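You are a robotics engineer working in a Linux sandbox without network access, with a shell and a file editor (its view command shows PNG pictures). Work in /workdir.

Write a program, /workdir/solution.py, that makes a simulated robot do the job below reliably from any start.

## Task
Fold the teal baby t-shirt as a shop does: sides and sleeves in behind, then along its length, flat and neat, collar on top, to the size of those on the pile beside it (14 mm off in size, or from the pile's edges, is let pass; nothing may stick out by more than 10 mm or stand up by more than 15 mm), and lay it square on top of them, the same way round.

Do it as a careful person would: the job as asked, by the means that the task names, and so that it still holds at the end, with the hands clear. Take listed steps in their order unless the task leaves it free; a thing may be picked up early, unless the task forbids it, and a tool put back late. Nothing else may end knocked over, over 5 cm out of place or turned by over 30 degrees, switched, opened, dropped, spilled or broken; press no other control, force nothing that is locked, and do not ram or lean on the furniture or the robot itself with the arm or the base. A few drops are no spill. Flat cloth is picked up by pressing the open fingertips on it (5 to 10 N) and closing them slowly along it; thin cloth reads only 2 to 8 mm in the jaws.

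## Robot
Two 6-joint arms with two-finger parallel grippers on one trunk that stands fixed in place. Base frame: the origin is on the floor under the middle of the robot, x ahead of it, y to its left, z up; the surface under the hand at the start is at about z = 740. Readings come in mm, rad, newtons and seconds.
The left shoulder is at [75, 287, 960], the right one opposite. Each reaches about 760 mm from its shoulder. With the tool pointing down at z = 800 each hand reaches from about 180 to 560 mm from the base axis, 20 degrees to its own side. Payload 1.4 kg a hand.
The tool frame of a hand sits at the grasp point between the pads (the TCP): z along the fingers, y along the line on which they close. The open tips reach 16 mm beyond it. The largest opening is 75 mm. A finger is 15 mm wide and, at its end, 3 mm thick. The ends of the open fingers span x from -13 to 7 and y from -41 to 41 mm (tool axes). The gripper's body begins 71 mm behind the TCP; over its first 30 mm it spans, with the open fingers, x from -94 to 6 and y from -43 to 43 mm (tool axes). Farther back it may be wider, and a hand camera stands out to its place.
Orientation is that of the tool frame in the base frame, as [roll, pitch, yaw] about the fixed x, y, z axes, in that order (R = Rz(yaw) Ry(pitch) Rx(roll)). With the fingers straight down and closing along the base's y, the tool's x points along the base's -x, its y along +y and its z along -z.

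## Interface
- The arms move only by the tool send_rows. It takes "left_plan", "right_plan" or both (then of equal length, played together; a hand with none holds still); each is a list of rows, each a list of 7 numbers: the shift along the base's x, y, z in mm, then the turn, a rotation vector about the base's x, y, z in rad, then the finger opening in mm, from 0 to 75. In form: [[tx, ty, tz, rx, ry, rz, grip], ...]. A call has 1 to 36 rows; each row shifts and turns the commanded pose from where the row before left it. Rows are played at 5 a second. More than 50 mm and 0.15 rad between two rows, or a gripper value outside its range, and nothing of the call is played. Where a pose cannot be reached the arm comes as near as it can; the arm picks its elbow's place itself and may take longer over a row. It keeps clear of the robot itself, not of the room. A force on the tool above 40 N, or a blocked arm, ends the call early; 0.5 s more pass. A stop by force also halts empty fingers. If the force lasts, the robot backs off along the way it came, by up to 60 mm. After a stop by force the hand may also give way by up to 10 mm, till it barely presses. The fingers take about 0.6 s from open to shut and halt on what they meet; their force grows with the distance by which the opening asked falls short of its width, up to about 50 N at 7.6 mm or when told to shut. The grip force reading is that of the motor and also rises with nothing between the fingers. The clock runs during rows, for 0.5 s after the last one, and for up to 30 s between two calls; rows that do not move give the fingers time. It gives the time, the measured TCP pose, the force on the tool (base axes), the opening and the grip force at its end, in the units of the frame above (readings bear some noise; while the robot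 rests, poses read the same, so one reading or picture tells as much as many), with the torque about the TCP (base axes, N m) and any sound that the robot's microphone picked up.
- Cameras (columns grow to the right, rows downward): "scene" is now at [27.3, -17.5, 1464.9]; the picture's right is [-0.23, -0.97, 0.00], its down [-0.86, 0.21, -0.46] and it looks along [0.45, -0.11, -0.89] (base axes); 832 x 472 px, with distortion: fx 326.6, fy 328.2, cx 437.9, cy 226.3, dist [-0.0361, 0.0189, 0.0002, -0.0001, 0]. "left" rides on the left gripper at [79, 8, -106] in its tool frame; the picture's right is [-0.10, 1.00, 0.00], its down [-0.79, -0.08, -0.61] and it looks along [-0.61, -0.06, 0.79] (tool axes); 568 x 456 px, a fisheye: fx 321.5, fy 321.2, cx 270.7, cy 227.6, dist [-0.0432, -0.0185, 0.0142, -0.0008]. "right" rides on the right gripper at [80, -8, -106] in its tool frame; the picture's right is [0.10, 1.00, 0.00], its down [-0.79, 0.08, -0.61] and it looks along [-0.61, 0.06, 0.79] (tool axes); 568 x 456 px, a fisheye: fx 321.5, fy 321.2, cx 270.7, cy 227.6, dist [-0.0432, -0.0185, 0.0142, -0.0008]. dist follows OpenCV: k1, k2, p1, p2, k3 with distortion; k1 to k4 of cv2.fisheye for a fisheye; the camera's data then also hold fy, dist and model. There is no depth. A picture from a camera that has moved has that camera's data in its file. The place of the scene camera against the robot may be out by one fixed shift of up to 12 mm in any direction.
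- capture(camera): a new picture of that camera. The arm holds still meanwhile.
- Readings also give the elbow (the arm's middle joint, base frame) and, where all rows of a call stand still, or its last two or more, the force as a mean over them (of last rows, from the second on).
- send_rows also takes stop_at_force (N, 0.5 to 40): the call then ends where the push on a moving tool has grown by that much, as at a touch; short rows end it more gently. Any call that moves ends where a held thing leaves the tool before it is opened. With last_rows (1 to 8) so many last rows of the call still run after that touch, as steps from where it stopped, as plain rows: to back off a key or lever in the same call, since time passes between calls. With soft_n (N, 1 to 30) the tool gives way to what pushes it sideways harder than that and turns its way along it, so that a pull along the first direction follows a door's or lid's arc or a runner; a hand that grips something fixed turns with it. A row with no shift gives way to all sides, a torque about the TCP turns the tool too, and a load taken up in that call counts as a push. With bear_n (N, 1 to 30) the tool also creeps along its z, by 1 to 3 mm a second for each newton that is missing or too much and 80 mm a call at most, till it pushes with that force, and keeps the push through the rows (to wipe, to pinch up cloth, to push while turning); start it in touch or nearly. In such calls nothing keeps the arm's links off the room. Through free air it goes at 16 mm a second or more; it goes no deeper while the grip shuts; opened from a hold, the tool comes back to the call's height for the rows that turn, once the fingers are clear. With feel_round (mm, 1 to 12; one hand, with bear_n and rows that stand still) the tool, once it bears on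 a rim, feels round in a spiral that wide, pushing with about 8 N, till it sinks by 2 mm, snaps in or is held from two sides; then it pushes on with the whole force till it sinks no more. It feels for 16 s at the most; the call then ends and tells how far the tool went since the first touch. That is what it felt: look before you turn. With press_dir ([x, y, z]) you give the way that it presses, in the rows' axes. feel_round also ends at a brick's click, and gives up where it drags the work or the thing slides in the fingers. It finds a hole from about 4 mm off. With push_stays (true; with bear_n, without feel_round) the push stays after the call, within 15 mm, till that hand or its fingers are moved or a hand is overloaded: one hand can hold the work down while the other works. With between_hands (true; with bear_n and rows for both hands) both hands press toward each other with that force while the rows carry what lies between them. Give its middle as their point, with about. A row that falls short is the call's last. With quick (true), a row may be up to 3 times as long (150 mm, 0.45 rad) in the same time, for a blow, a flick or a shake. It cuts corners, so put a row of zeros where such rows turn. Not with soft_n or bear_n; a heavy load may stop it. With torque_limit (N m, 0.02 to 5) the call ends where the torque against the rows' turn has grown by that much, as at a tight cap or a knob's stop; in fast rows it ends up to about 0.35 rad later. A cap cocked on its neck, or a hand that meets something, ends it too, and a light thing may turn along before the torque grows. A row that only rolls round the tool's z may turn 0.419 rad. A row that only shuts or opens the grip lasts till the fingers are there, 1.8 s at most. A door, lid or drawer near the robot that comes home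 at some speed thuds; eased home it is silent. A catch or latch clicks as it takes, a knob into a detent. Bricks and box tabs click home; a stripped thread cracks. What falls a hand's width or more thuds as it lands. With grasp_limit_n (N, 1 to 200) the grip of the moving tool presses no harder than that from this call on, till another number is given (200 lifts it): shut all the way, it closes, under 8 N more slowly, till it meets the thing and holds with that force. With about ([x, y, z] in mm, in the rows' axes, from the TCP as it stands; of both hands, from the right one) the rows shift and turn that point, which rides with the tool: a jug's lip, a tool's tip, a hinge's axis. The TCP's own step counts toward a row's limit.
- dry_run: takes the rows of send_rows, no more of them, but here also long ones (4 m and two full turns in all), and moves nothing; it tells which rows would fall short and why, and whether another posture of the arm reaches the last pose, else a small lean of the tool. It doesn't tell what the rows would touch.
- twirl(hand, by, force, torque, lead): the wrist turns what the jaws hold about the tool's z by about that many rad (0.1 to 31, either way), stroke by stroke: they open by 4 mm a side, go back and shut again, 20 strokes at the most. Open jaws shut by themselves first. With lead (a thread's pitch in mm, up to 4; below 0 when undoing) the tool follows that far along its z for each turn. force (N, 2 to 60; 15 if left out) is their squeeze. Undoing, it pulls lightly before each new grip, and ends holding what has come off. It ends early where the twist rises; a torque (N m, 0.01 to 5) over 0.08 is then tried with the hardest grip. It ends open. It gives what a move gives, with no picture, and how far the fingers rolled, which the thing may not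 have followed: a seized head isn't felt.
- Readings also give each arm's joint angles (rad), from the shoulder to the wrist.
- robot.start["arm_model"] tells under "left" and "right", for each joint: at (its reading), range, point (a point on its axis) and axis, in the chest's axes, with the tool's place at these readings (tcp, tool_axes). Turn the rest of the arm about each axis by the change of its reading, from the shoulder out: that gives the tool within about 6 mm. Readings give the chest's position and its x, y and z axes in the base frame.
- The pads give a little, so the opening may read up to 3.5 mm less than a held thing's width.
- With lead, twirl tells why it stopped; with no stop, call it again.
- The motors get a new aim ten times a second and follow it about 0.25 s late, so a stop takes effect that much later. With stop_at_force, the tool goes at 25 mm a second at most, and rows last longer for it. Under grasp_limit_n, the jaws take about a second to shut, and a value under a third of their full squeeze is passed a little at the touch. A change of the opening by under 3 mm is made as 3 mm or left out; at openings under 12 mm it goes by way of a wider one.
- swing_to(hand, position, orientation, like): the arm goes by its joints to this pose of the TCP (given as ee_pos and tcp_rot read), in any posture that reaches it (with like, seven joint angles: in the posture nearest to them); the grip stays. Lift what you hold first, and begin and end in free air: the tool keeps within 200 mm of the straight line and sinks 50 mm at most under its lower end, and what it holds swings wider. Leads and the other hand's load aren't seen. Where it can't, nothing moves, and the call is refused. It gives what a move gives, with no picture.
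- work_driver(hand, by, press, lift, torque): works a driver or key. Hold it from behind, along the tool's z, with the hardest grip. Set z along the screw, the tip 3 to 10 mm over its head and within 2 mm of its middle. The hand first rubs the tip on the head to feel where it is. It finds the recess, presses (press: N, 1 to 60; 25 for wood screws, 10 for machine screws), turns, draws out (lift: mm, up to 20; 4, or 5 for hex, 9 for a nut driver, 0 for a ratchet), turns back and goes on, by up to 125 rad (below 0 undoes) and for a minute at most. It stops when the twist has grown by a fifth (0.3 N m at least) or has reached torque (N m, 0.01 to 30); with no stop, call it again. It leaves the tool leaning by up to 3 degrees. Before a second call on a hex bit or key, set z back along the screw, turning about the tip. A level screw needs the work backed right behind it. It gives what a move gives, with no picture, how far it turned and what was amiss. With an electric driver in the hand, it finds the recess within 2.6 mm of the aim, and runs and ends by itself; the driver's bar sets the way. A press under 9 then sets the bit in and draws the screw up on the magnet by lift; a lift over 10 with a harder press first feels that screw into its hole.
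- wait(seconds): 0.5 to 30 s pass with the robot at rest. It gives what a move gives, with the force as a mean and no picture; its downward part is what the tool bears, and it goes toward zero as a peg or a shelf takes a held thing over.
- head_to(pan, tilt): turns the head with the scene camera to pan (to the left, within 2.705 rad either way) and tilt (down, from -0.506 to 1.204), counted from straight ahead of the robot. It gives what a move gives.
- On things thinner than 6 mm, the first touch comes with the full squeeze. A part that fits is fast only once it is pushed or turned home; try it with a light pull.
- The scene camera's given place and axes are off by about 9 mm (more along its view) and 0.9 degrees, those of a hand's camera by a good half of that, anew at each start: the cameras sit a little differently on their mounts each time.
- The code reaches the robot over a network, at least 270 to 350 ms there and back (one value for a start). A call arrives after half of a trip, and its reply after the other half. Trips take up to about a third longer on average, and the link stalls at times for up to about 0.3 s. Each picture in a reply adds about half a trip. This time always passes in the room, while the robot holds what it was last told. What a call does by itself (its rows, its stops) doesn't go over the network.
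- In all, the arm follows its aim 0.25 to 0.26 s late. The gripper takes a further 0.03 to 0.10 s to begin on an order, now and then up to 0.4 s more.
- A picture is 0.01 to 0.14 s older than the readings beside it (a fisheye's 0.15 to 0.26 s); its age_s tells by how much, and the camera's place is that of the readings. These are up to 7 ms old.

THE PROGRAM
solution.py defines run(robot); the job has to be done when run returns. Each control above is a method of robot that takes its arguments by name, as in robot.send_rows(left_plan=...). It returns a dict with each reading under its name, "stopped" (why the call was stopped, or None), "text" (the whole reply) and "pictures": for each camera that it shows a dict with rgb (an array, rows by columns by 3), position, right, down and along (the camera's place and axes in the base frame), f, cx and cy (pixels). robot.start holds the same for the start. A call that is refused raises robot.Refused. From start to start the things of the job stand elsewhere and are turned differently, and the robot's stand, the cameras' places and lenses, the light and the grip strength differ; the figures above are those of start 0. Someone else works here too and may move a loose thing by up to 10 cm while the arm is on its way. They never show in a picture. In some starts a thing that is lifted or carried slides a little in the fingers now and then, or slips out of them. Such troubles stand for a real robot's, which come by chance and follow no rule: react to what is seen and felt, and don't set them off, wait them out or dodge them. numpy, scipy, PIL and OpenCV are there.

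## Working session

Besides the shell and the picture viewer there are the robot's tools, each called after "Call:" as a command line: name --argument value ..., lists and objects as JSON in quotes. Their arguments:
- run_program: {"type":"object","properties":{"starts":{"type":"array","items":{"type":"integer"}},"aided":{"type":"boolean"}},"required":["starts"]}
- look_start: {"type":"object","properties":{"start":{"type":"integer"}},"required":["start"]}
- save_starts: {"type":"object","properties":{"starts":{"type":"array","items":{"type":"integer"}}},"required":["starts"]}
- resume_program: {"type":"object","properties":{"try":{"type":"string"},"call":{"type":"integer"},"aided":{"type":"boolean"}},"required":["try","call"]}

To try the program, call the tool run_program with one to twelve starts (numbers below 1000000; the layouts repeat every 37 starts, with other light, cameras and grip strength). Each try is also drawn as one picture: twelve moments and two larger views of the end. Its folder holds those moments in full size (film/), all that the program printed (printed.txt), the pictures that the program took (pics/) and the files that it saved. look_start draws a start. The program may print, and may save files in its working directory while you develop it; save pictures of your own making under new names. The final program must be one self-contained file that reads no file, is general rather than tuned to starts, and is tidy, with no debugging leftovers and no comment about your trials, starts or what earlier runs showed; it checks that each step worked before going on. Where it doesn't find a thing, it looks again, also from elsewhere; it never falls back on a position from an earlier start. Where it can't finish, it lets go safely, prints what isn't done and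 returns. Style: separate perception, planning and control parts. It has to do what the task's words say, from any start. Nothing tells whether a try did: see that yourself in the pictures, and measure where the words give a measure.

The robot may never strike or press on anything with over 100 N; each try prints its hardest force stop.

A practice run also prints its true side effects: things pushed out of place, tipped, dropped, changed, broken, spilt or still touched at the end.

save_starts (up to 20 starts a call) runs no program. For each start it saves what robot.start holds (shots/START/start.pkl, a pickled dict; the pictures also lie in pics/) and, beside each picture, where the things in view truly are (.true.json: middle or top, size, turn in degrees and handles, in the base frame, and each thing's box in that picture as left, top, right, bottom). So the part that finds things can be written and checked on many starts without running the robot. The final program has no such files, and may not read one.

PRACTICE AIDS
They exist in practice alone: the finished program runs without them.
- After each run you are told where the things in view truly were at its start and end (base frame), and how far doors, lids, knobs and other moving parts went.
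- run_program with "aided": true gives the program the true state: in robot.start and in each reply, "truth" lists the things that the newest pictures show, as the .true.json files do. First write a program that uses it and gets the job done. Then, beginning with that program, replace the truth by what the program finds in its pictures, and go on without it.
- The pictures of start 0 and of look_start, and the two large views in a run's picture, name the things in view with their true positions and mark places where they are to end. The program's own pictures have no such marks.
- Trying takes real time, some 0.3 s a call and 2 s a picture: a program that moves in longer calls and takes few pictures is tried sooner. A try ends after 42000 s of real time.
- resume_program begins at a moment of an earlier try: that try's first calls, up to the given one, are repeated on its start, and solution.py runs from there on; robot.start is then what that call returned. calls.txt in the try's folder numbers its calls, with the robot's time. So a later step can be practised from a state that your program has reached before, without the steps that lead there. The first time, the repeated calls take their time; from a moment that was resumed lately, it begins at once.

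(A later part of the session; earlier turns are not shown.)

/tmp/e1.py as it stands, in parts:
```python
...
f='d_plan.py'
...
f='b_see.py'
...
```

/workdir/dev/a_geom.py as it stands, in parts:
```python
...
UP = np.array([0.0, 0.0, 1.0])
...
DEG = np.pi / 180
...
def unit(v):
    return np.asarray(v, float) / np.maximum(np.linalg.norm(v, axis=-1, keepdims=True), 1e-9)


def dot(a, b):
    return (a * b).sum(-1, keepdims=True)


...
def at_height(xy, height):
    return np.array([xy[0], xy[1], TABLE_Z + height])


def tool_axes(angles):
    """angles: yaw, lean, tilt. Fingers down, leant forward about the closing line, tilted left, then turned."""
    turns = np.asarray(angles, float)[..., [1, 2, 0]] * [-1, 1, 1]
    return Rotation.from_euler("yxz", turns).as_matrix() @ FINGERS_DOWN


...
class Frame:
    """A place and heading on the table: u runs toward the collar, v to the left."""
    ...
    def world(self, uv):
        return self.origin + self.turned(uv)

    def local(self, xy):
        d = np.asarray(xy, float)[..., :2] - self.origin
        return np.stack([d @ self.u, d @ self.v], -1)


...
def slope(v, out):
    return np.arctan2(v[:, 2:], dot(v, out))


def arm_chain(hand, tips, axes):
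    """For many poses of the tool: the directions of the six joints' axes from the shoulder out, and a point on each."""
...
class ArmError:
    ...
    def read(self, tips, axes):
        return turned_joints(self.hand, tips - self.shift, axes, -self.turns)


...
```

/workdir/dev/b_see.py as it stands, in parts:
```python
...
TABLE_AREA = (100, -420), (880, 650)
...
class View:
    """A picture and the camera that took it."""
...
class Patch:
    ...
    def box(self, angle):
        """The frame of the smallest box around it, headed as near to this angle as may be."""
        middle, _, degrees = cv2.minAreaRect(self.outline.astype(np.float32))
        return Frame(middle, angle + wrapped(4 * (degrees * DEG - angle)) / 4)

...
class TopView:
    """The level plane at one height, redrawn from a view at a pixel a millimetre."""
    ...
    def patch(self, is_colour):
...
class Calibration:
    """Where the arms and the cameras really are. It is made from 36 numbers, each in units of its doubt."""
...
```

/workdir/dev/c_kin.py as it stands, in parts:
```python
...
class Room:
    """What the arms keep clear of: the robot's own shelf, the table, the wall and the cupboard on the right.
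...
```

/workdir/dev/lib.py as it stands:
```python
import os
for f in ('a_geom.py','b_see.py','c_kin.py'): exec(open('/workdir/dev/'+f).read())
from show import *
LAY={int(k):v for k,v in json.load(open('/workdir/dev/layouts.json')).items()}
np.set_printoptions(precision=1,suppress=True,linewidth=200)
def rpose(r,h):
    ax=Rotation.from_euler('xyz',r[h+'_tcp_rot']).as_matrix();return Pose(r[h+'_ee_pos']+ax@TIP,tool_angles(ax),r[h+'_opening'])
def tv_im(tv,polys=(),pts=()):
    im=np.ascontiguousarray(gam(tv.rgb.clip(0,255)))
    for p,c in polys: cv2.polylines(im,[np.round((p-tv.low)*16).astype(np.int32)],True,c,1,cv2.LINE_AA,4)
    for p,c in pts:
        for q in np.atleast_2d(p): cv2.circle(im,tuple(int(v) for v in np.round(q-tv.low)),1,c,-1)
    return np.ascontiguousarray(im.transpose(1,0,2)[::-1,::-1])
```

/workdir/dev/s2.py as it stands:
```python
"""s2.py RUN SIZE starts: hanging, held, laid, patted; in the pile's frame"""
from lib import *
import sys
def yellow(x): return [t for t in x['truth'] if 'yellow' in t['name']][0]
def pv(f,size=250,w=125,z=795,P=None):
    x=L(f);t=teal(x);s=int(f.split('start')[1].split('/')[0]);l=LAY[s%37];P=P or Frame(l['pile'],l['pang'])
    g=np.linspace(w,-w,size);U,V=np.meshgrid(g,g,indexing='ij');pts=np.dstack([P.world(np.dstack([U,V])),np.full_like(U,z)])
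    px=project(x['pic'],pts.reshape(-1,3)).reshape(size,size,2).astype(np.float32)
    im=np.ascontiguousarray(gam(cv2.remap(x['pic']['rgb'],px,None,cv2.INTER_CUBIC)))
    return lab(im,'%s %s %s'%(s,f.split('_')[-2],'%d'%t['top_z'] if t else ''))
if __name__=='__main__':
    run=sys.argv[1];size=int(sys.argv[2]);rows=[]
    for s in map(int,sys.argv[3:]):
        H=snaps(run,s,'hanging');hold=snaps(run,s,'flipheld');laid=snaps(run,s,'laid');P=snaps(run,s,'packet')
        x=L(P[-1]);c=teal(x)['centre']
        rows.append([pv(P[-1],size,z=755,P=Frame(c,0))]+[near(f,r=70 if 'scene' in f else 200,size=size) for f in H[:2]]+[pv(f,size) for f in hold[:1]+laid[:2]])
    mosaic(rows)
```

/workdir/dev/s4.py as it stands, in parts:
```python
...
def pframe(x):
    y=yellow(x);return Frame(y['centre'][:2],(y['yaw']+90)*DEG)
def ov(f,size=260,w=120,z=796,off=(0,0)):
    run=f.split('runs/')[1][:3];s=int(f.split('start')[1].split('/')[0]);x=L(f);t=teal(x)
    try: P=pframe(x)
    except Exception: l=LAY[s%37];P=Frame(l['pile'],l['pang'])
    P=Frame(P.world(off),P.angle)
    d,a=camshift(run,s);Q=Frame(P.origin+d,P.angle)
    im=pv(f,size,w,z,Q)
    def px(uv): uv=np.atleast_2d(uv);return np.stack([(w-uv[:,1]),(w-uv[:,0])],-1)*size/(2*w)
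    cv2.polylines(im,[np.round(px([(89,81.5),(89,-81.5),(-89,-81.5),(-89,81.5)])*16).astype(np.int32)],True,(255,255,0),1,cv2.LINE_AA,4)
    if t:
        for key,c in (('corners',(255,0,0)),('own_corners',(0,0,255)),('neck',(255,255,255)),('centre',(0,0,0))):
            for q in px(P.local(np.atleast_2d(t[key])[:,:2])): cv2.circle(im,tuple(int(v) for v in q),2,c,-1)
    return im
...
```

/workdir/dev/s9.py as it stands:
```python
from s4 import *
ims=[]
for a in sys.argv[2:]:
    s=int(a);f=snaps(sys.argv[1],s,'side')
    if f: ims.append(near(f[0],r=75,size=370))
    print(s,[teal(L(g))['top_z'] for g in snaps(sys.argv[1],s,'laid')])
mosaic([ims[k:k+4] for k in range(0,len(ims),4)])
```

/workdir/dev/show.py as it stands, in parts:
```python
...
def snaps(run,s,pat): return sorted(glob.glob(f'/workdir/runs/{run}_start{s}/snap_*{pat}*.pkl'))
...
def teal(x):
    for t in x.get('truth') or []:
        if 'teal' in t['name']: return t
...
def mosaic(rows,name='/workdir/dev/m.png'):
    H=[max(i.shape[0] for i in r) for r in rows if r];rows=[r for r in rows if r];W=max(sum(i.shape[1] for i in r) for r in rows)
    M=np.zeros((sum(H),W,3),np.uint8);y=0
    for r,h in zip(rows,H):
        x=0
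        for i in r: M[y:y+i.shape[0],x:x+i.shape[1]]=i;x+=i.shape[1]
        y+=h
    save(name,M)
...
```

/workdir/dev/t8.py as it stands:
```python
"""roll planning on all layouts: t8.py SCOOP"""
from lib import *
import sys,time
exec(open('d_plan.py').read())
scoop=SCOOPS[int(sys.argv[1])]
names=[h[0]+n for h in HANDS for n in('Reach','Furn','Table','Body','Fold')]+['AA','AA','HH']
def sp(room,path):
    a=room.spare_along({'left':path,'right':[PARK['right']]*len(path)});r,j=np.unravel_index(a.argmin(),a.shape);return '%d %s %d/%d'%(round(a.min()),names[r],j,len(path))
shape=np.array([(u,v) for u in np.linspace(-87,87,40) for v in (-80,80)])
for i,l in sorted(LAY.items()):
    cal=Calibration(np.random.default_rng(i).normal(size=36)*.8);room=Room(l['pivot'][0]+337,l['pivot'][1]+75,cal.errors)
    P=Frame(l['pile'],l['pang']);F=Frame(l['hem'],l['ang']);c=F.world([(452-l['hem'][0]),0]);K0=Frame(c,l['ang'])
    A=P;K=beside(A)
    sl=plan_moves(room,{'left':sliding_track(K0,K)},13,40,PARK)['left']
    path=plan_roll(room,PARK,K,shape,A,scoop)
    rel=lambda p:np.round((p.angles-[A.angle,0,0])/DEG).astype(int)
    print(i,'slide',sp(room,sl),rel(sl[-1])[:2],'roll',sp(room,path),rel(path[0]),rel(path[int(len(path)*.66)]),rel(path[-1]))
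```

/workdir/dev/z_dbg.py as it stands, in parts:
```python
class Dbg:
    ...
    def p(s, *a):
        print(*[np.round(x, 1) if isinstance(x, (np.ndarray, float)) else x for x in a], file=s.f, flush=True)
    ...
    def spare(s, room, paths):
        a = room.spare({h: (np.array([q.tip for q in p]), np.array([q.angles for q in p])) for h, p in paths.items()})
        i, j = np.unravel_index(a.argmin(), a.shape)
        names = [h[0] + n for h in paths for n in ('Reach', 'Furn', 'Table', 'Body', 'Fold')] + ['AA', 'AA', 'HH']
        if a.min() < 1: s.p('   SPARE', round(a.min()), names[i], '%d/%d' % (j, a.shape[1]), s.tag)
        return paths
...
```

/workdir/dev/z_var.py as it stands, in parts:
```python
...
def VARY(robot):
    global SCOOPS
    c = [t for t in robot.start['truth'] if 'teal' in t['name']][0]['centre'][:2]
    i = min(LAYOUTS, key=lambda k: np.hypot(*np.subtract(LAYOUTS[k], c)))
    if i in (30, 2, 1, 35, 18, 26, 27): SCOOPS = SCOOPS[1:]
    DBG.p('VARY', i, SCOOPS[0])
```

```bash
cd /workdir/dev; export OMP_NUM_THREADS=1; cat > t14.py <<'E'
from s4 import *
import re
rows=[]
for run in sys.argv[1:]:
  for d in sorted(glob.glob(f'/workdir/runs/{run}_start*')):
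    if not os.path.isdir(d): continue
    s=int(d.split('start')[1]);log=open(d+'/log.txt').read()
    R=re.findall(r'^ROLL (.*)',log,re.M);hs=[f for f in snaps(run,s,'flipheld') if 'scene' in f] or [f for f in snaps(run,s,'laid') if 'scene' in f]
    if not R or not hs or not teal(L(hs[0])): continue
    a=[np.array(g.split(),float) for g in re.findall(r'\[([^\]]*)\]',R[-1])]
    P=pframe(L(snaps(run,s,'pile')[0]));t=teal(L(hs[0]));c=P.local(t['centre'][:2]);n=P.local(t['neck'][:2])-c
    H=re.findall(r'^HOLDING \[([^\]]*)\] (\S+)',log,re.M);V=re.findall(r'^VARY (.*)',log,re.M)
    op=re.findall(r'^PINCH left \d (\S+)',log,re.M)[-1]
    print(run,'%2d'%s,a[0],a[-2],a[-1],'op',op,'c',c.round(),'neck th %.0f'%(np.arctan2(n[1],n[0])/DEG),'H',H[0] if H else '',V[0][:16] if run<'034' and V else '')
E
python3 t14.py 031 032 033 034 | sed -E 's/\. / /g; s/\.\]/]/g; s/ +/ /g'; python3 t8.py 0 | cut -c1-120 | sed -E 's/slide.*roll//; s/ +/ /g' | paste - - 
```

```text
032 0 [-1 15 33] [ -4 15 -30] [ 7 10 -48] op 7.7 c [-7 3] neck th -8 H 0 33.0
032 11 [ 3 -10 19] [ -2 -2 -31] [ -7 7 -41] op 6.3 c [ 0 -2] neck th 11 H 11 20.0
032 16 [-1 37 33] [ 0 42 -29] [ 5 47 -45] op 6.4 c [-12 0] neck th -7 H 16 33.0
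032 2 [-2 24 20] [ 0 23 -35] [ 0 23 -58] op 6.7 c [-11 2] neck th -13 H 2 20.0
032 24 [ 2 23 33] [ -3 23 -31] [ 4 23 -52] op 6.7 c [-21 4] neck th -13 H 24 33.0
032 35 [ 1 -11 19] [ -2 -4 -32] [ -8 5 -45] op 6.3 c [-1 -1] neck th 3 H 35 20.0
032 5 [-0 28 20] [ 0 28 -35] [ 1 28 -59] op 4.2 c [-13 -10] neck th -17 H 5 20.0
032 8 [ 2 19 33] [ 0 19 -30] [ 0 20 -56] op 6.5 c [-13 3] neck th -7 H 8 33.0
032 9 [-3 38 33] [ 0 36 -30] [ 0 36 -58] op 7.6 c [-16 5] neck th -11 H 9 33.0
033 0 [ 0 21 33] [ -0 21 -29] [ -0 21 -58] op 7.0 c [-7 3] neck th -5 H ('9.3 0.1', '-4.2') 0 -2.0 0.0
033 1 [ 7 -10 31] [ -1 -2 -28] [-12 17 -29] op 6.7 c [9 6] neck th 17 H ('20.1 10.3', '15.5') 1 -11.0 0.0
033 11 [ 10 -15 30] [ -1 -8 -29] [-11 7 -39] op 6.8 c [ 3 -9] neck th 3 H ('11.4 -6 ', '0.8') 11 -11.0 0.0
033 14 [-4 35 33] [ 0 34 -29] [ 0 34 -58] op 6.3 c [-10 -3] neck th -11 H (' 3.3 -3.8', '-13.5') 14 -2.0 0.0
033 16 [ 0 37 32] [ 0 43 -29] [ 5 49 -46] op 7.3 c [-0 -9] neck th 4 H ('13.5 -6.4', '5.6') 16 12.0 0.0
033 2 [-7 40 31] [ 0 38 -30] [ 0 38 -58] op 4.6 c [ 21 -58] neck th -54 H (' 22.8 -28 ', '-14.6') 2 12.0 0.0
033 24 [ 1 29 33] [ -0 29 -29] [ -0 30 -57] op 6.7 c [-7 -1] neck th -9 H (' 5.9 -3.7', '-10.5') 24 -2.0 0.0
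033 30 [-1 36 33] [-10 36 -30] [ 7 35 -50] op 5.1 c [ -3 -33] neck th 13 H (' 13.3 -13.2', '-1.4') 30 12.0 0.0
033 5 [ 6 32 33] [ 7 31 -29] [ 7 31 -58] op 5.3 c [-11 1] neck th -2 H ('2.2 0 ', '1.1') 5 -11.0 7.0
033 8 [ 5 20 33] [ 7 20 -30] [ 7 20 -58] op 6.7 c [-12 1] neck th -7 H ('-2.5 -0.4', '-1.4') 8 -11.0 7.0
033 9 [-10 40 31] [ 7 38 -29] [ 7 38 -58] op 7.6 c [-14 -1] neck th -11 H ('-0.1 -5.6', '-11.8') 9 -11.0 7.0
034 2 [ 2 33 22] [ 0 40 -42] [ 0 40 -58] op 7.2 c [ -7 -19] neck th -8 H (' -2.7 -13.7', '-8.7') 
034 27 [ 1 -3 23] [ 0 5 -43] [ 2 -0 -58] op 7.0 c [ 3 -11] neck th -0 H (' 8.6 -5.6', '0.5') 
034 30 [ 0 28 23] [ -0 37 -46] [ -1 42 -57] op 7.0 c [ -3 -16] neck th -1 H (' 4.8 -6.2', '0.1') 
034 38 [-6 -8 22] [ 1 9 -39] [ 1 21 -40] op 6.6 c [ 5 -6] neck th 8 H ('11.2 0.7', '8.2') 
034 41 [ 1 20 29] [ 0 27 -42] [ 9 10 -56] op 6.7 c [ -6 -13] neck th -5 H ('-2.7 -9.5', '-6.3') 
034 42 [ 2 22 30] [ 0 29 -44] [ 4 23 -59] op 7.2 c [-8 -8] neck th -7 H (' 0.2 -9.5', '-7.3') 
034 46 [-4 40 29] [ 0 51 -42] [ 1 49 -57] op 6.9 c [ 1 -14] neck th -6 H (' 6.4 -8.8', '-3.7') 
034 47 [ 2 14 30] [ 0 22 -42] [ 0 22 -58] op 8.2 c [-4 0] neck th -4 H (' 5.7 -0.5', '-1.5') 
034 48 [ -3 -16 28] [ 0 -4 -44] [ -3 8 -45] op 6.8 c [10 -7] neck th 9 H ('14.2 -1.9', '11.6') 
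034 53 [ 0 34 30] [ 0 42 -44] [ 3 48 -49] op 6.9 c [ -7 -12] neck th -1 H ('-3.4 -7.1', '2.7') 
034 63 [ 2 14 23] [ 0 22 -46] [ 0 22 -58] op 7.4 c [-0 2] neck th -3 H (' 4.9 -0.1', '2.2') 
034 72 [ -5 -15 22] [ 0 -1 -43] [ -4 8 -52] op 6.7 c [ 9 -12] neck th 11 H ('15.6 -2 ', '9.9') 
0 21 lTable 0/21 [ 0 15 30] [ 0 23 -42] [ 0 23 -58]	1 8 lReach 14/20 [ -9 -14 29] [ 2 6 -34] [ -2 24 -37]
2 8 lReach 17/21 [-3 38 29] [ -1 47 -42] [ 0 46 -58]	3 21 lTable 0/21 [ 0 14 30] [ 0 22 -42] [ 0 22 -58]
4 8 lBody 20/21 [ 0 20 29] [ 0 27 -42] [ 8 12 -57]	5 17 lReach 20/21 [ 0 22 30] [ 0 30 -42] [ 2 27 -59]
6 8 lTable 0/21 [-3 40 29] [ 0 50 -42] [ 0 50 -58]	7 20 lTable 0/21 [ 0 21 30] [ 0 29 -42] [ 0 30 -57]
8 21 lTable 0/21 [ 0 14 30] [ 0 22 -42] [ 0 22 -58]	9 8 lTable 0/21 [-2 39 29] [ 0 48 -42] [ 0 48 -58]
10 21 lTable 0/21 [ 0 14 30] [ 0 22 -42] [ 0 22 -58]	11 7 lTable 0/20 [ -5 -16 28] [ 1 0 -39] [ -4 13 -42]
12 7 lBody 19/21 [ 0 13 30] [ 0 21 -43] [ 4 12 -61]	13 21 lTable 0/21 [ 0 14 30] [ 0 22 -42] [ 0 22 -58]
14 14 lTable 0/21 [ 0 34 30] [ 0 42 -42] [ 0 42 -58]	15 8 lTable 0/21 [-1 40 30] [ 0 49 -42] [ 0 49 -58]
16 9 lReach 20/21 [ 0 39 30] [ -1 47 -41] [ 2 52 -52]	17 7 lBody 20/21 [ 1 21 29] [ 0 27 -43] [ 5 9 -59]
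18 11 lBody 0/21 [-1 5 30] [ 0 15 -42] [ 1 23 -48]	19 11 lBody 1/21 [ 0 17 30] [ 0 25 -42] [ 0 25 -57]
20 19 lTable 0/21 [ 0 23 30] [ 0 31 -42] [ 0 31 -58]	21 21 lBody 19/21 [ 0 14 30] [ 0 22 -42] [ 0 22 -58]
22 16 lBody 0/21 [-2 -3 30] [ 0 8 -42] [ -3 20 -50]	23 20 lTable 0/22 [ 0 22 30] [ -3 30 -51] [ 18 17 -59]
24 14 lReach 20/21 [ 0 16 30] [ -3 24 -46] [ 8 18 -51]	25 16 lTable 0/21 [ 0 31 30] [ 0 38 -42] [ 0 38 -58]
26 21 lTable 0/21 [ 0 14 30] [ 0 22 -42] [ 0 22 -58]	27 7 lBody 20/21 [ 1 7 30] [ 0 13 -44] [ -3 4 -61]
28 21 lTable 0/21 [ 0 14 30] [ 0 22 -42] [ 0 22 -58]	29 21 lTable 0/21 [ 0 14 30] [ 0 22 -42] [ 0 22 -58]
30 10 lReach 20/21 [ 0 28 30] [ 0 36 -42] [ -8 49 -57]	31 21 lTable 0/21 [ 0 14 30] [ 0 22 -42] [ 0 22 -58]
32 14 lBody 20/21 [ 0 28 30] [ 0 36 -42] [ 0 36 -58]	33 18 lTable 0/21 [ 0 28 30] [ 0 35 -42] [ 0 35 -58]
34 15 lTable 0/21 [ 0 34 30] [ 0 41 -42] [ 0 41 -58]	35 4 lBody 0/21 [ -7 -17 27] [ 0 -2 -42] [ -4 12 -46]
36 21 lTable 0/21 [ 0 14 30] [ 0 22 -42] [ 0 22 -58]	
```

```bash
cd /workdir/dev; export OMP_NUM_THREADS=1; cat > t15.py <<'E'
import numpy as np
# ys ls  ym lm  ye le te  hold rot  aim_u   u th
D=np.array([
(-1,15,-4,15,7,10,-48,-3,0,2,-7,-8),(3,-10,-2,-2,-7,7,-41,-3,0,2,0,11),(-1,37,0,42,5,47,-45,-3,0,2,-12,-7),(-2,24,0,23,0,23,-58,-3,0,2,-11,-13),
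(2,23,-3,23,4,23,-52,-3,0,2,-21,-13),(1,-11,-2,-4,-8,5,-45,-3,0,2,-1,3),(2,19,0,19,0,20,-56,-3,0,2,-13,-7),(-3,38,0,36,0,36,-58,-3,0,2,-16,-11),
(0,21,0,21,0,21,-58,-2,0,3,-7,-5),(7,-10,-1,-2,-12,17,-29,-11,0,-6,9,17),(10,-15,-1,-8,-11,7,-39,-11,0,-6,3,2),(-4,35,0,34,0,34,-58,-2,0,3,-10,-12),
(0,37,0,43,5,49,-46,12,0,17,0,4),(1,29,0,29,0,30,-57,-2,0,3,-7,-10),(6,32,7,31,7,31,-58,-11,7,-6,-11,-1),(5,20,7,20,7,20,-58,-11,7,-6,-12,-4),(-10,40,7,38,7,38,-58,-11,7,-6,-14,-11),
(2,33,0,40,0,40,-58,-11,0,-5,-7,-9),(1,-3,0,5,2,0,-58,-11,0,-5,3,-1),(0,28,0,37,-1,42,-57,-11,0,-5,-3,-1),(-6,-8,1,9,1,21,-40,-11,0,-5,5,7),
(1,20,0,27,9,10,-56,-11,0,-5,-6,-7),(2,22,0,29,4,23,-59,-11,0,-5,-8,-8),(-4,40,0,51,1,49,-57,-11,0,-5,1,-6),(2,14,0,22,0,22,-58,-11,0,-5,-4,-4),
(-3,-16,0,-4,-3,8,-45,-11,0,-5,10,9),(0,34,0,42,3,48,-49,-11,0,-5,-7,0),(2,14,0,22,0,22,-58,-11,0,-5,0,-1),(-5,-15,0,-1,-4,8,-52,-11,0,-5,9,9)],float)
ys,ls,ym,lm,ye,le,te,hold,rot,aim,u,th=D.T
F={'1':1+0*ys,'ys':ys-rot,'ls':ls,'d1':lm-ls,'d2':le-lm,'ye':ye-rot,'rot':rot,'hold':hold}
for keys in (['1','ys','ls','d1','d2','ye','rot','hold'],['1','ys','ls','d1','d2','ye','rot'],['1','ys','ls','d1','d2','rot'],['1','ls','d1','d2','rot']):
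    A=np.stack([F[k] for k in keys],1)
    for name,y in (('th',th),('u',u-(aim-hold))):
        c=np.linalg.lstsq(A,y,rcond=None)[0];r=y-A@c;se=np.sqrt(np.diag(np.linalg.inv(A.T@A))*(r@r)/(len(y)-len(c)))
        print(name,' '.join('%s %.2f(%.2f)'%z for z in zip(keys,c,se)),'rms %.1f'%r.std())
E
python3 t15.py
```

```text
th 1 -4.52(1.81) ys 0.31(0.18) ls -0.12(0.05) d1 1.00(0.23) d2 0.27(0.18) ye -0.14(0.29) rot 1.51(0.45) hold 0.41(0.18) rms 3.0
u 1 -11.79(2.02) ys -0.06(0.20) ls -0.10(0.06) d1 1.11(0.26) d2 -0.14(0.21) ye -0.57(0.32) rot 0.27(0.50) hold 0.32(0.20) rms 3.3
th 1 -5.72(1.90) ys 0.28(0.20) ls -0.13(0.06) d1 0.66(0.19) d2 0.49(0.17) ye 0.13(0.29) rot 0.98(0.43) rms 3.3
u 1 -12.73(2.00) ys -0.08(0.21) ls -0.11(0.06) d1 0.84(0.20) d2 0.03(0.18) ye -0.36(0.31) rot -0.14(0.45) rms 3.5
th 1 -5.92(1.82) ys 0.26(0.19) ls -0.12(0.05) d1 0.68(0.18) d2 0.43(0.12) rot 0.94(0.41) rms 3.3
u 1 -12.21(1.97) ys -0.02(0.20) ls -0.14(0.06) d1 0.77(0.20) d2 0.18(0.13) rot -0.02(0.44) rms 3.6
th 1 -5.16(1.77) ls -0.14(0.05) d1 0.62(0.18) d2 0.44(0.12) rot 0.67(0.37) rms 3.5
u 1 -12.27(1.84) ls -0.14(0.05) d1 0.78(0.19) d2 0.18(0.13) rot -0.00(0.38) rms 3.6
```

```bash
cd /workdir/dev; export OMP_NUM_THREADS=1; cat lib.py; cat > t16.py <<'E'
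from lib import *
import sys
def slacks(hand,tips,axes):
    y, z = axes[:, :, 1], axes[:, :, 2]
    directions, points = arm_chain(hand, tips, axes)
    across, (shoulder, elbow, wrist, knuckle) = directions[:, 1], points[:, 1:5].swapaxes(0, 1)
    out, link = np.cross(across, UP), unit(knuckle - wrist)
    span = np.linalg.norm(wrist - shoulder, axis=1, keepdims=True)
    pitch = slope(wrist - elbow, out) - slope(link, out) - 0.24
    unrolled = unit(across - dot(across, z) * z)
    roll = np.arctan2(dot(np.cross(y, unrolled), z), dot(unrolled, y))
    return np.hstack([span,pitch/DEG,roll/DEG,np.arcsin(dot(z,across))/DEG])
for i in (1,11,35,22,18):
    l=LAY[i];P=Frame(l['pile'],l['pang']);room=Room(l['pivot'][0]+337,l['pivot'][1]+75,Calibration().errors)
    print('layout',i,P.origin,round(P.angle/DEG))
    for name,v,z,tilts in (('scoop',-232,0,(30,20)),('st2',-70,108,(-10,-28)),('st3',0,130,(-20,-35,-49)),('end',48,52,(-20,-40,-58))):
        for t in tilts:
            leans=np.arange(-30,50,1.);tip=at_height(P.world([-5,v]),z)
            ang=np.array([[P.angle,a*DEG,t*DEG] for a in leans]);sp=room.spare({'left':(np.tile(tip,(len(leans),1)),ang)})
            ok=leans[sp.min(0)>4]
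            k=np.searchsorted(leans,ok[0])-2 if len(ok) else 0
            print('  ',name,t,(ok[0],ok[-1]) if len(ok) else None,'below:',sp[:,max(k,0)].argmin(),slacks('left',tip[None],tool_axes(ang[[max(k,0)]]))[0].round())
E
python3 t16.py | sed 's/np.float64//g'
```

```text
import os
for f in ('a_geom.py','b_see.py','c_kin.py'): exec(open('/workdir/dev/'+f).read())
from show import *
LAY={int(k):v for k,v in json.load(open('/workdir/dev/layouts.json')).items()}
np.set_printoptions(precision=1,suppress=True,linewidth=200)
def rpose(r,h):
    ax=Rotation.from_euler('xyz',r[h+'_tcp_rot']).as_matrix();return Pose(r[h+'_ee_pos']+ax@TIP,tool_angles(ax),r[h+'_opening'])
def tv_im(tv,polys=(),pts=()):
    im=np.ascontiguousarray(gam(tv.rgb.clip(0,255)))
    for p,c in polys: cv2.polylines(im,[np.round((p-tv.low)*16).astype(np.int32)],True,c,1,cv2.LINE_AA,4)
    for p,c in pts:
        for q in np.atleast_2d(p): cv2.circle(im,tuple(int(v) for v in np.round(q-tv.low)),1,c,-1)
    return np.ascontiguousarray(im.transpose(1,0,2)[::-1,::-1])
layout 1 [379. 389.] -26
   scoop 30 ((-14.0), (-10.0)) below: 2 [362.  53.  25.  23.]
   scoop 20 ((-20.0), (-4.0)) below: 2 [372.  55.  18.  14.]
   st2 -10 ((-29.0), (49.0)) below: 0 [438.  86. -26.   4.]
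   st2 -28 ((-17.0), (49.0)) below: 0 [440.  87. -41. -11.]
   st3 -20 ((-10.0), (49.0)) below: 0 [457.  87. -44.  -7.]
   st3 -35 ((10.0), (49.0)) below: 0 [449.  87. -55. -28.]
   st3 -49 ((31.0), (49.0)) below: 0 [434.  86. -63. -48.]
   end -20 ((-15.0), (49.0)) below: 0 [484.  87. -47.  -2.]
   end -40 ((15.0), (49.0)) below: 0 [477.  87. -61. -32.]
   end -58 ((46.0), (49.0)) below: 0 [462.  87. -69. -59.]
layout 11 [304. 364.] -14
   scoop 30 None below: 2 [421.  74.  39.   9.]
   scoop 20 ((-20.0), (-11.0)) below: 2 [381.  59.  32.   7.]
   st2 -10 ((-30.0), (42.0)) below: 0 [383.  77. -16.  -2.]
   st2 -28 ((-30.0), (41.0)) below: 0 [397.  83. -31. -13.]
   st3 -20 ((-26.0), (49.0)) below: 0 [416.  87. -32.  -4.]
   st3 -35 ((-13.0), (49.0)) below: 0 [411.  87. -45. -18.]
   st3 -49 ((5.0), (48.0)) below: 0 [398.  86. -57. -34.]
   end -20 ((-30.0), (49.0)) below: 0 [432.  80. -37.   1.]
   end -40 ((-16.0), (49.0)) below: 0 [445.  87. -53. -15.]
   end -58 ((15.0), (49.0)) below: 0 [430.  87. -68. -40.]
layout 35 [311. 286.] -24
   scoop 30 None below: 2 [449.  81.  41.   7.]
   scoop 20 ((-20.0), (-14.0)) below: 2 [409.  65.  35.   5.]
   st2 -10 ((-30.0), (35.0)) below: 0 [391.  78. -11.  -5.]
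   st2 -28 ((-30.0), (41.0)) below: 0 [400.  83. -26. -16.]
   st3 -20 ((-26.0), (49.0)) below: 0 [415.  87. -28.  -6.]
   st3 -35 ((-16.0), (49.0)) below: 0 [411.  87. -41. -19.]
   st3 -49 ((-2.0), (48.0)) below: 0 [400.  87. -52. -33.]
   end -20 ((-30.0), (43.0)) below: 0 [428.  79. -33.  -2.]
   end -40 ((-20.0), (47.0)) below: 0 [444.  87. -49. -16.]
   end -58 ((6.0), (48.0)) below: 0 [430.  87. -64. -38.]
layout 22 [381. 300.] -20
   scoop 30 ((-14.0), (1.0)) below: 2 [457.  75.  37.  17.]
   scoop 20 ((-20.0), (5.0)) below: 2 [458.  75.  29.   8.]
   st2 -10 ((-26.0), (49.0)) below: 0 [453.  88. -12.  -5.]
   st2 -28 ((-21.0), (49.0)) below: 0 [451.  88. -26. -18.]
   st3 -20 ((-15.0), (49.0)) below: 0 [455.  88. -28. -11.]
   st3 -35 ((-5.0), (49.0)) below: 0 [449.  87. -38. -26.]
   st3 -49 ((7.0), (49.0)) below: 0 [439.  87. -47. -40.]
   end -20 ((-14.0), (49.0)) below: 1 [458.  79. -33.  -9.]
   end -40 ((-5.0), (49.0)) below: 0 [474.  88. -47. -26.]
   end -58 ((16.0), (49.0)) below: 0 [462.  88. -58. -47.]
layout 18 [336. 426.] -7
   scoop 30 ((-14.0), (9.0)) below: 2 [396.  61.  33.  19.]
   scoop 20 ((-20.0), (10.0)) below: 2 [400.  62.  26.  10.]
   st2 -10 ((-30.0), (43.0)) below: 0 [428.  84. -19.  -0.]
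   st2 -28 ((-23.0), (42.0)) below: 0 [433.  87. -33. -13.]
   st3 -20 ((-16.0), (49.0)) below: 0 [443.  87. -36.  -7.]
   st3 -35 ((-2.0), (49.0)) below: 0 [438.  87. -47. -23.]
   st3 -49 ((15.0), (49.0)) below: 0 [426.  87. -56. -40.]
   end -20 ((-23.0), (49.0)) below: 0 [472.  87. -39.  -1.]
   end -40 ((-1.0), (49.0)) below: 0 [468.  88. -55. -24.]
   end -58 ((28.0), (49.0)) below: 0 [451.  87. -66. -50.]
```

```bash
cd /workdir/dev; export OMP_NUM_THREADS=1; cat > s11.py <<'E'
from s4 import *
run=sys.argv[1];size=int(sys.argv[2]);ims=[]
for s in sorted(int(d.split('start')[1]) for d in glob.glob(f'/workdir/runs/{run}_start*') if os.path.isdir(d)):
    f=snaps(run,s,'packet')
    if not f: continue
    x=L(f[0]);t=teal(x);p=TopView(View(x['pic']),*TABLE_AREA,15).patch(is_teal);a=np.arctan2(*(np.array(t['neck'][:2])-t['centre'][:2])[::-1]);B=p.box(a)
    T=Frame(t['centre'],B.angle);ims.append(pv(f[0],size,110,755,B))
    print(s,'y',round(t['centre'][1]),'neck',T.local(t['neck'][:2]).round(),'own',str(T.local(np.array(t['own_corners'])[:,:2]).round().astype(int).tolist()),'cor',str(T.local(np.array(t['corners'])[:,:2]).round().astype(int).tolist()),t['top_z'])
n=1400//size
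mosaic([ims[k:k+n] for k in range(0,len(ims),n)])
E
python3 s11.py 034 340
```

```text
2 y -51 neck [91. -3.] own [[88, -34], [75, 26], [18, -42], [12, 47]] cor [[-73, -74], [86, -72], [85, 73], [-75, 72]] 777.0
27 y -71 neck [89. -3.] own [[82, -30], [81, 33], [14, -35], [21, 33]] cor [[-76, -72], [83, -74], [83, 75], [-76, 73]] 774.0
30 y 54 neck [83. -4.] own [[90, -22], [88, 33], [1, -29], [22, 42]] cor [[-70, -73], [89, -69], [86, 70], [-75, 72]] 774.0
38 y 33 neck [93. -2.] own [[83, -34], [79, 39], [19, -50], [5, 52]] cor [[-73, -74], [88, -70], [90, 69], [-78, 71]] 773.0
41 y 1 neck [91. -5.] own [[83, -28], [80, 40], [13, -45], [15, 42]] cor [[-75, -74], [86, -76], [84, 71], [-76, 71]] 773.0
42 y 117 neck [92. -1.] own [[79, -24], [74, 12], [12, -19], [9, 31]] cor [[-73, -70], [92, -63], [88, 70], [-75, 72]] 779.0
46 y 6 neck [91. -1.] own [[79, -32], [83, 30], [7, -34], [13, 39]] cor [[-76, -70], [85, -72], [88, 68], [-74, 75]] 775.0
47 y 61 neck [96. -3.] own [[80, -29], [80, 43], [10, -58], [18, 48]] cor [[-73, -69], [89, -73], [98, 59], [-74, 75]] 772.0
48 y -26 neck [90. -2.] own [[81, -32], [87, 35], [15, -39], [7, 50]] cor [[81, -75], [88, 69], [-74, 73], [-76, -72]] 773.0
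53 y 85 neck [92. -3.] own [[80, -28], [72, 37], [15, -51], [16, 59]] cor [[-72, -73], [87, -73], [88, 67], [-72, 70]] 785.0
63 y 32 neck [88.  5.] own [[83, -46], [85, 43], [11, -40], [21, 24]] cor [[-68, -77], [76, -82], [85, 79], [-76, 75]] 780.0
72 y -54 neck [92. -3.] own [[79, -26], [77, 31], [3, -43], [19, 38]] cor [[87, -73], [89, 65], [-77, 74], [-75, -71]] 773.0
```

View /workdir/dev/m.png

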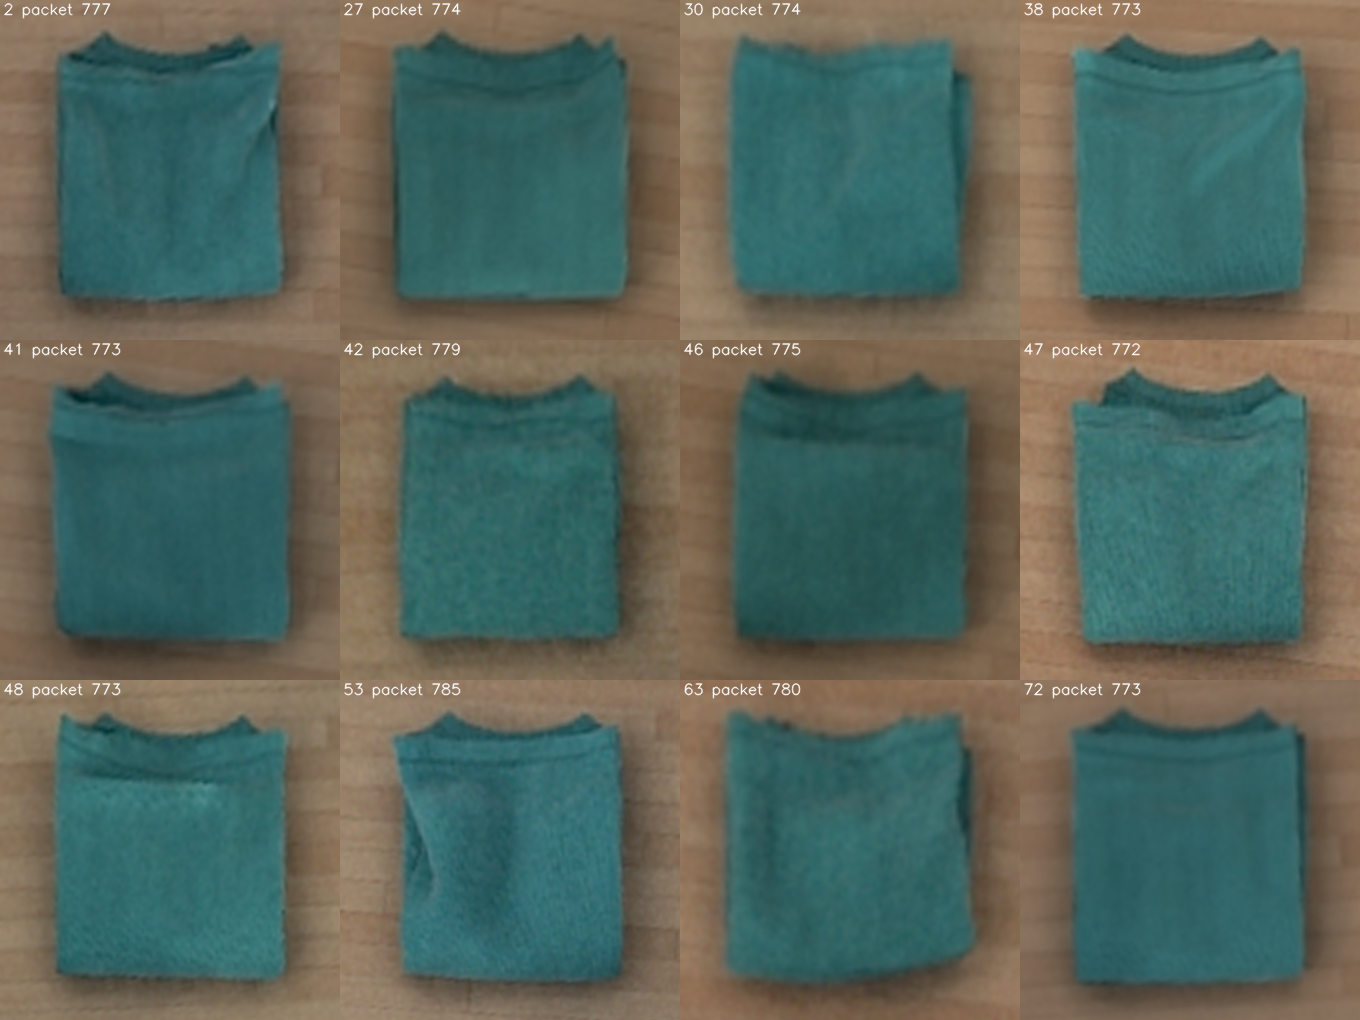

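```bash
cd /workdir/dev; export OMP_NUM_THREADS=1; python3 s9.py 034 2 27 30 38 41 42 47 48 53 63 72 46
```

```text
2 [819.0, 812.0]
27 [817.0, 812.0]
30 [817.0, 811.0]
38 [820.0, 817.0]
41 [816.0, 810.0]
42 [818.0, 811.0]
47 [819.0, 815.0]
48 [816.0, 811.0]
53 [816.0, 810.0]
63 [820.0, 814.0]
72 [819.0, 813.0]
46 [816.0, 811.0]
```

View /workdir/dev/m.png

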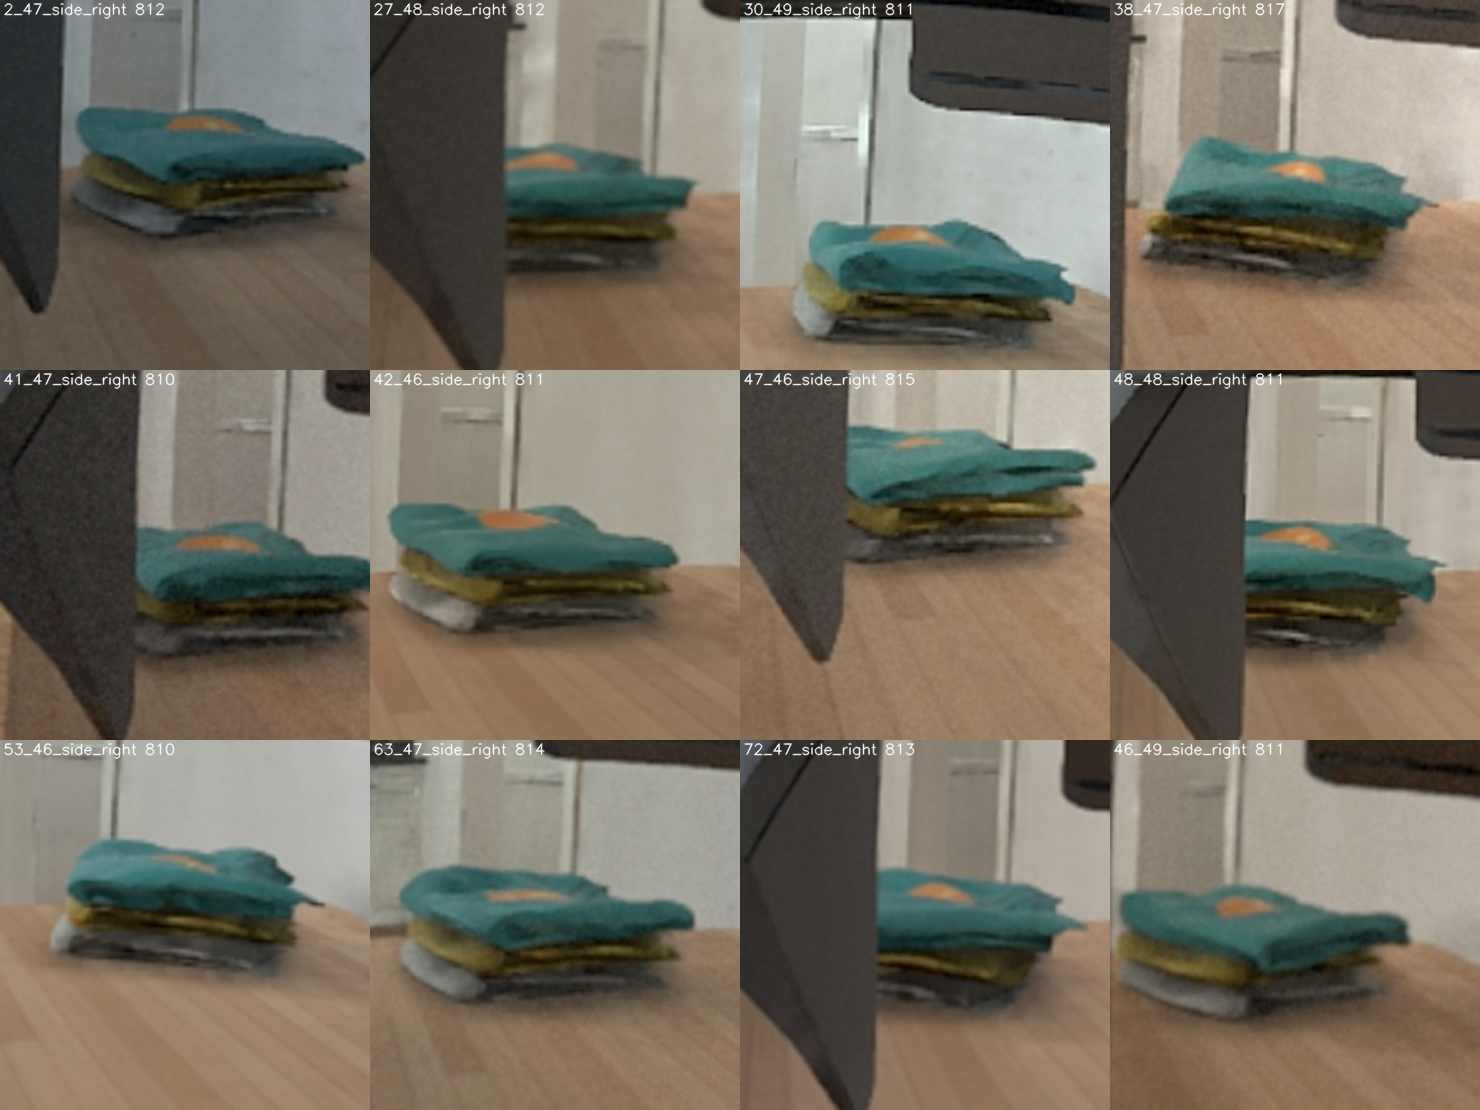

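```bash
cd /workdir/dev; export OMP_NUM_THREADS=1; cat > t17.py <<'E'
from s4 import *
import re
for run in sys.argv[1:]:
  out=[]
  for d in sorted(glob.glob(f'/workdir/runs/{run}_start*')):
    if not os.path.isdir(d): continue
    s=int(d.split('start')[1]);la=[f for f in snaps(run,s,'laid') if 'scene' in f];h=[f for f in snaps(run,s,'flipheld') if 'scene' in f]
    if not la: continue
    try:
        P=pframe(L(snaps(run,s,'pile')[0]));out.append('%d: '%s+'/'.join('%.0f'%np.linalg.norm(P.local(pframe(L(f)).origin)) for f in h[:1]+la[:1]+la[-1:]))
    except Exception as e: out.append('%d ?'%s)
  print(run,'; '.join(out))
E
python3 t17.py 032 033 034; for s in 47 63 42 2 30; do sed -n '/^LIFTED/,$p' ../runs/034_start$s/log.txt | grep -E "\|l tip" | sed -E 's/\. /  /g; s/ +/ /g' | cut -d'|' -f2 | sed -n 2,3p | cut -c1-70 | tr '\n' ' '; echo; done
```

```text
032 0: 0/0/0; 11: 1/1/4; 16: 1/2/2; 2: 0/0/0; 24: 1/1/1; 35: 9/9/9; 5: 1/1/9; 8: 0/0/0; 9: 1/2/2
033 0: 0/0/0; 1: 0/0/0; 11: 0/0/0; 14: 0/1/1; 16: 1/1/1; 2: 9/30/30; 24: 0/1/1; 30: 0/1/1; 5: 0/1/1; 8: 0/0/0; 9: 0/4/4
034 2: 0/1/1; 27: 1/0/0; 30: 0/1/2; 38: 1/1/1; 41: 6/6/7; 42: 1/1/1; 46: 11/25/25; 47: 0/0/0; 48: 1/1/1; 53: 9/10/10; 63: 0/0/0; 72: 0/0/0
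l tip [327 400 864] err [-2.4 -0.7 -5.9] r[ 0 1 -0] F [-2 -4 -0] op 7. l tip [319 446 792] err [ 1.4 -1.3 -0.6] r[-1 0 0] F [-1 -4 5] op 7.1  
l tip [363 422 869] err [-2.3 3.7 -1.8] r[1 1 0] F [-0 -1 0] op 7.4  l tip [356 464 793] err [ 1.4 0.8 -0 ] r[-0 0 0] F [-1 -4 3] op 7.1  
l tip [503 466 865] err [-1.1 1 -3.8] r[0 0 0] F [-3 -5 -1] op 6.5  l tip [494 515 792] err [ 0.3 -1.5 -0.6] r[-0 -0 -0] F [ 0 -0 2] op 6. 
l tip [390 272 856] err [-3.1 1.8 -7.5] r[-0 1 1] F [ 4 1 -3] op 6.7  l tip [371 324 789] err [ 0.6 -0.7 -2.9] r[-0 -0 -0] F [-1 -0 6] op 6. 
l tip [544 415 867] err [-1.2 1.4 -4.8] r[0 0 0] F [-5 -5 -0] op 6.4  l tip [551 457 790] err [ 0.9 -2.5 -2.8] r[-0 -0 -0] F [-5 -7 3] op 6. 
```

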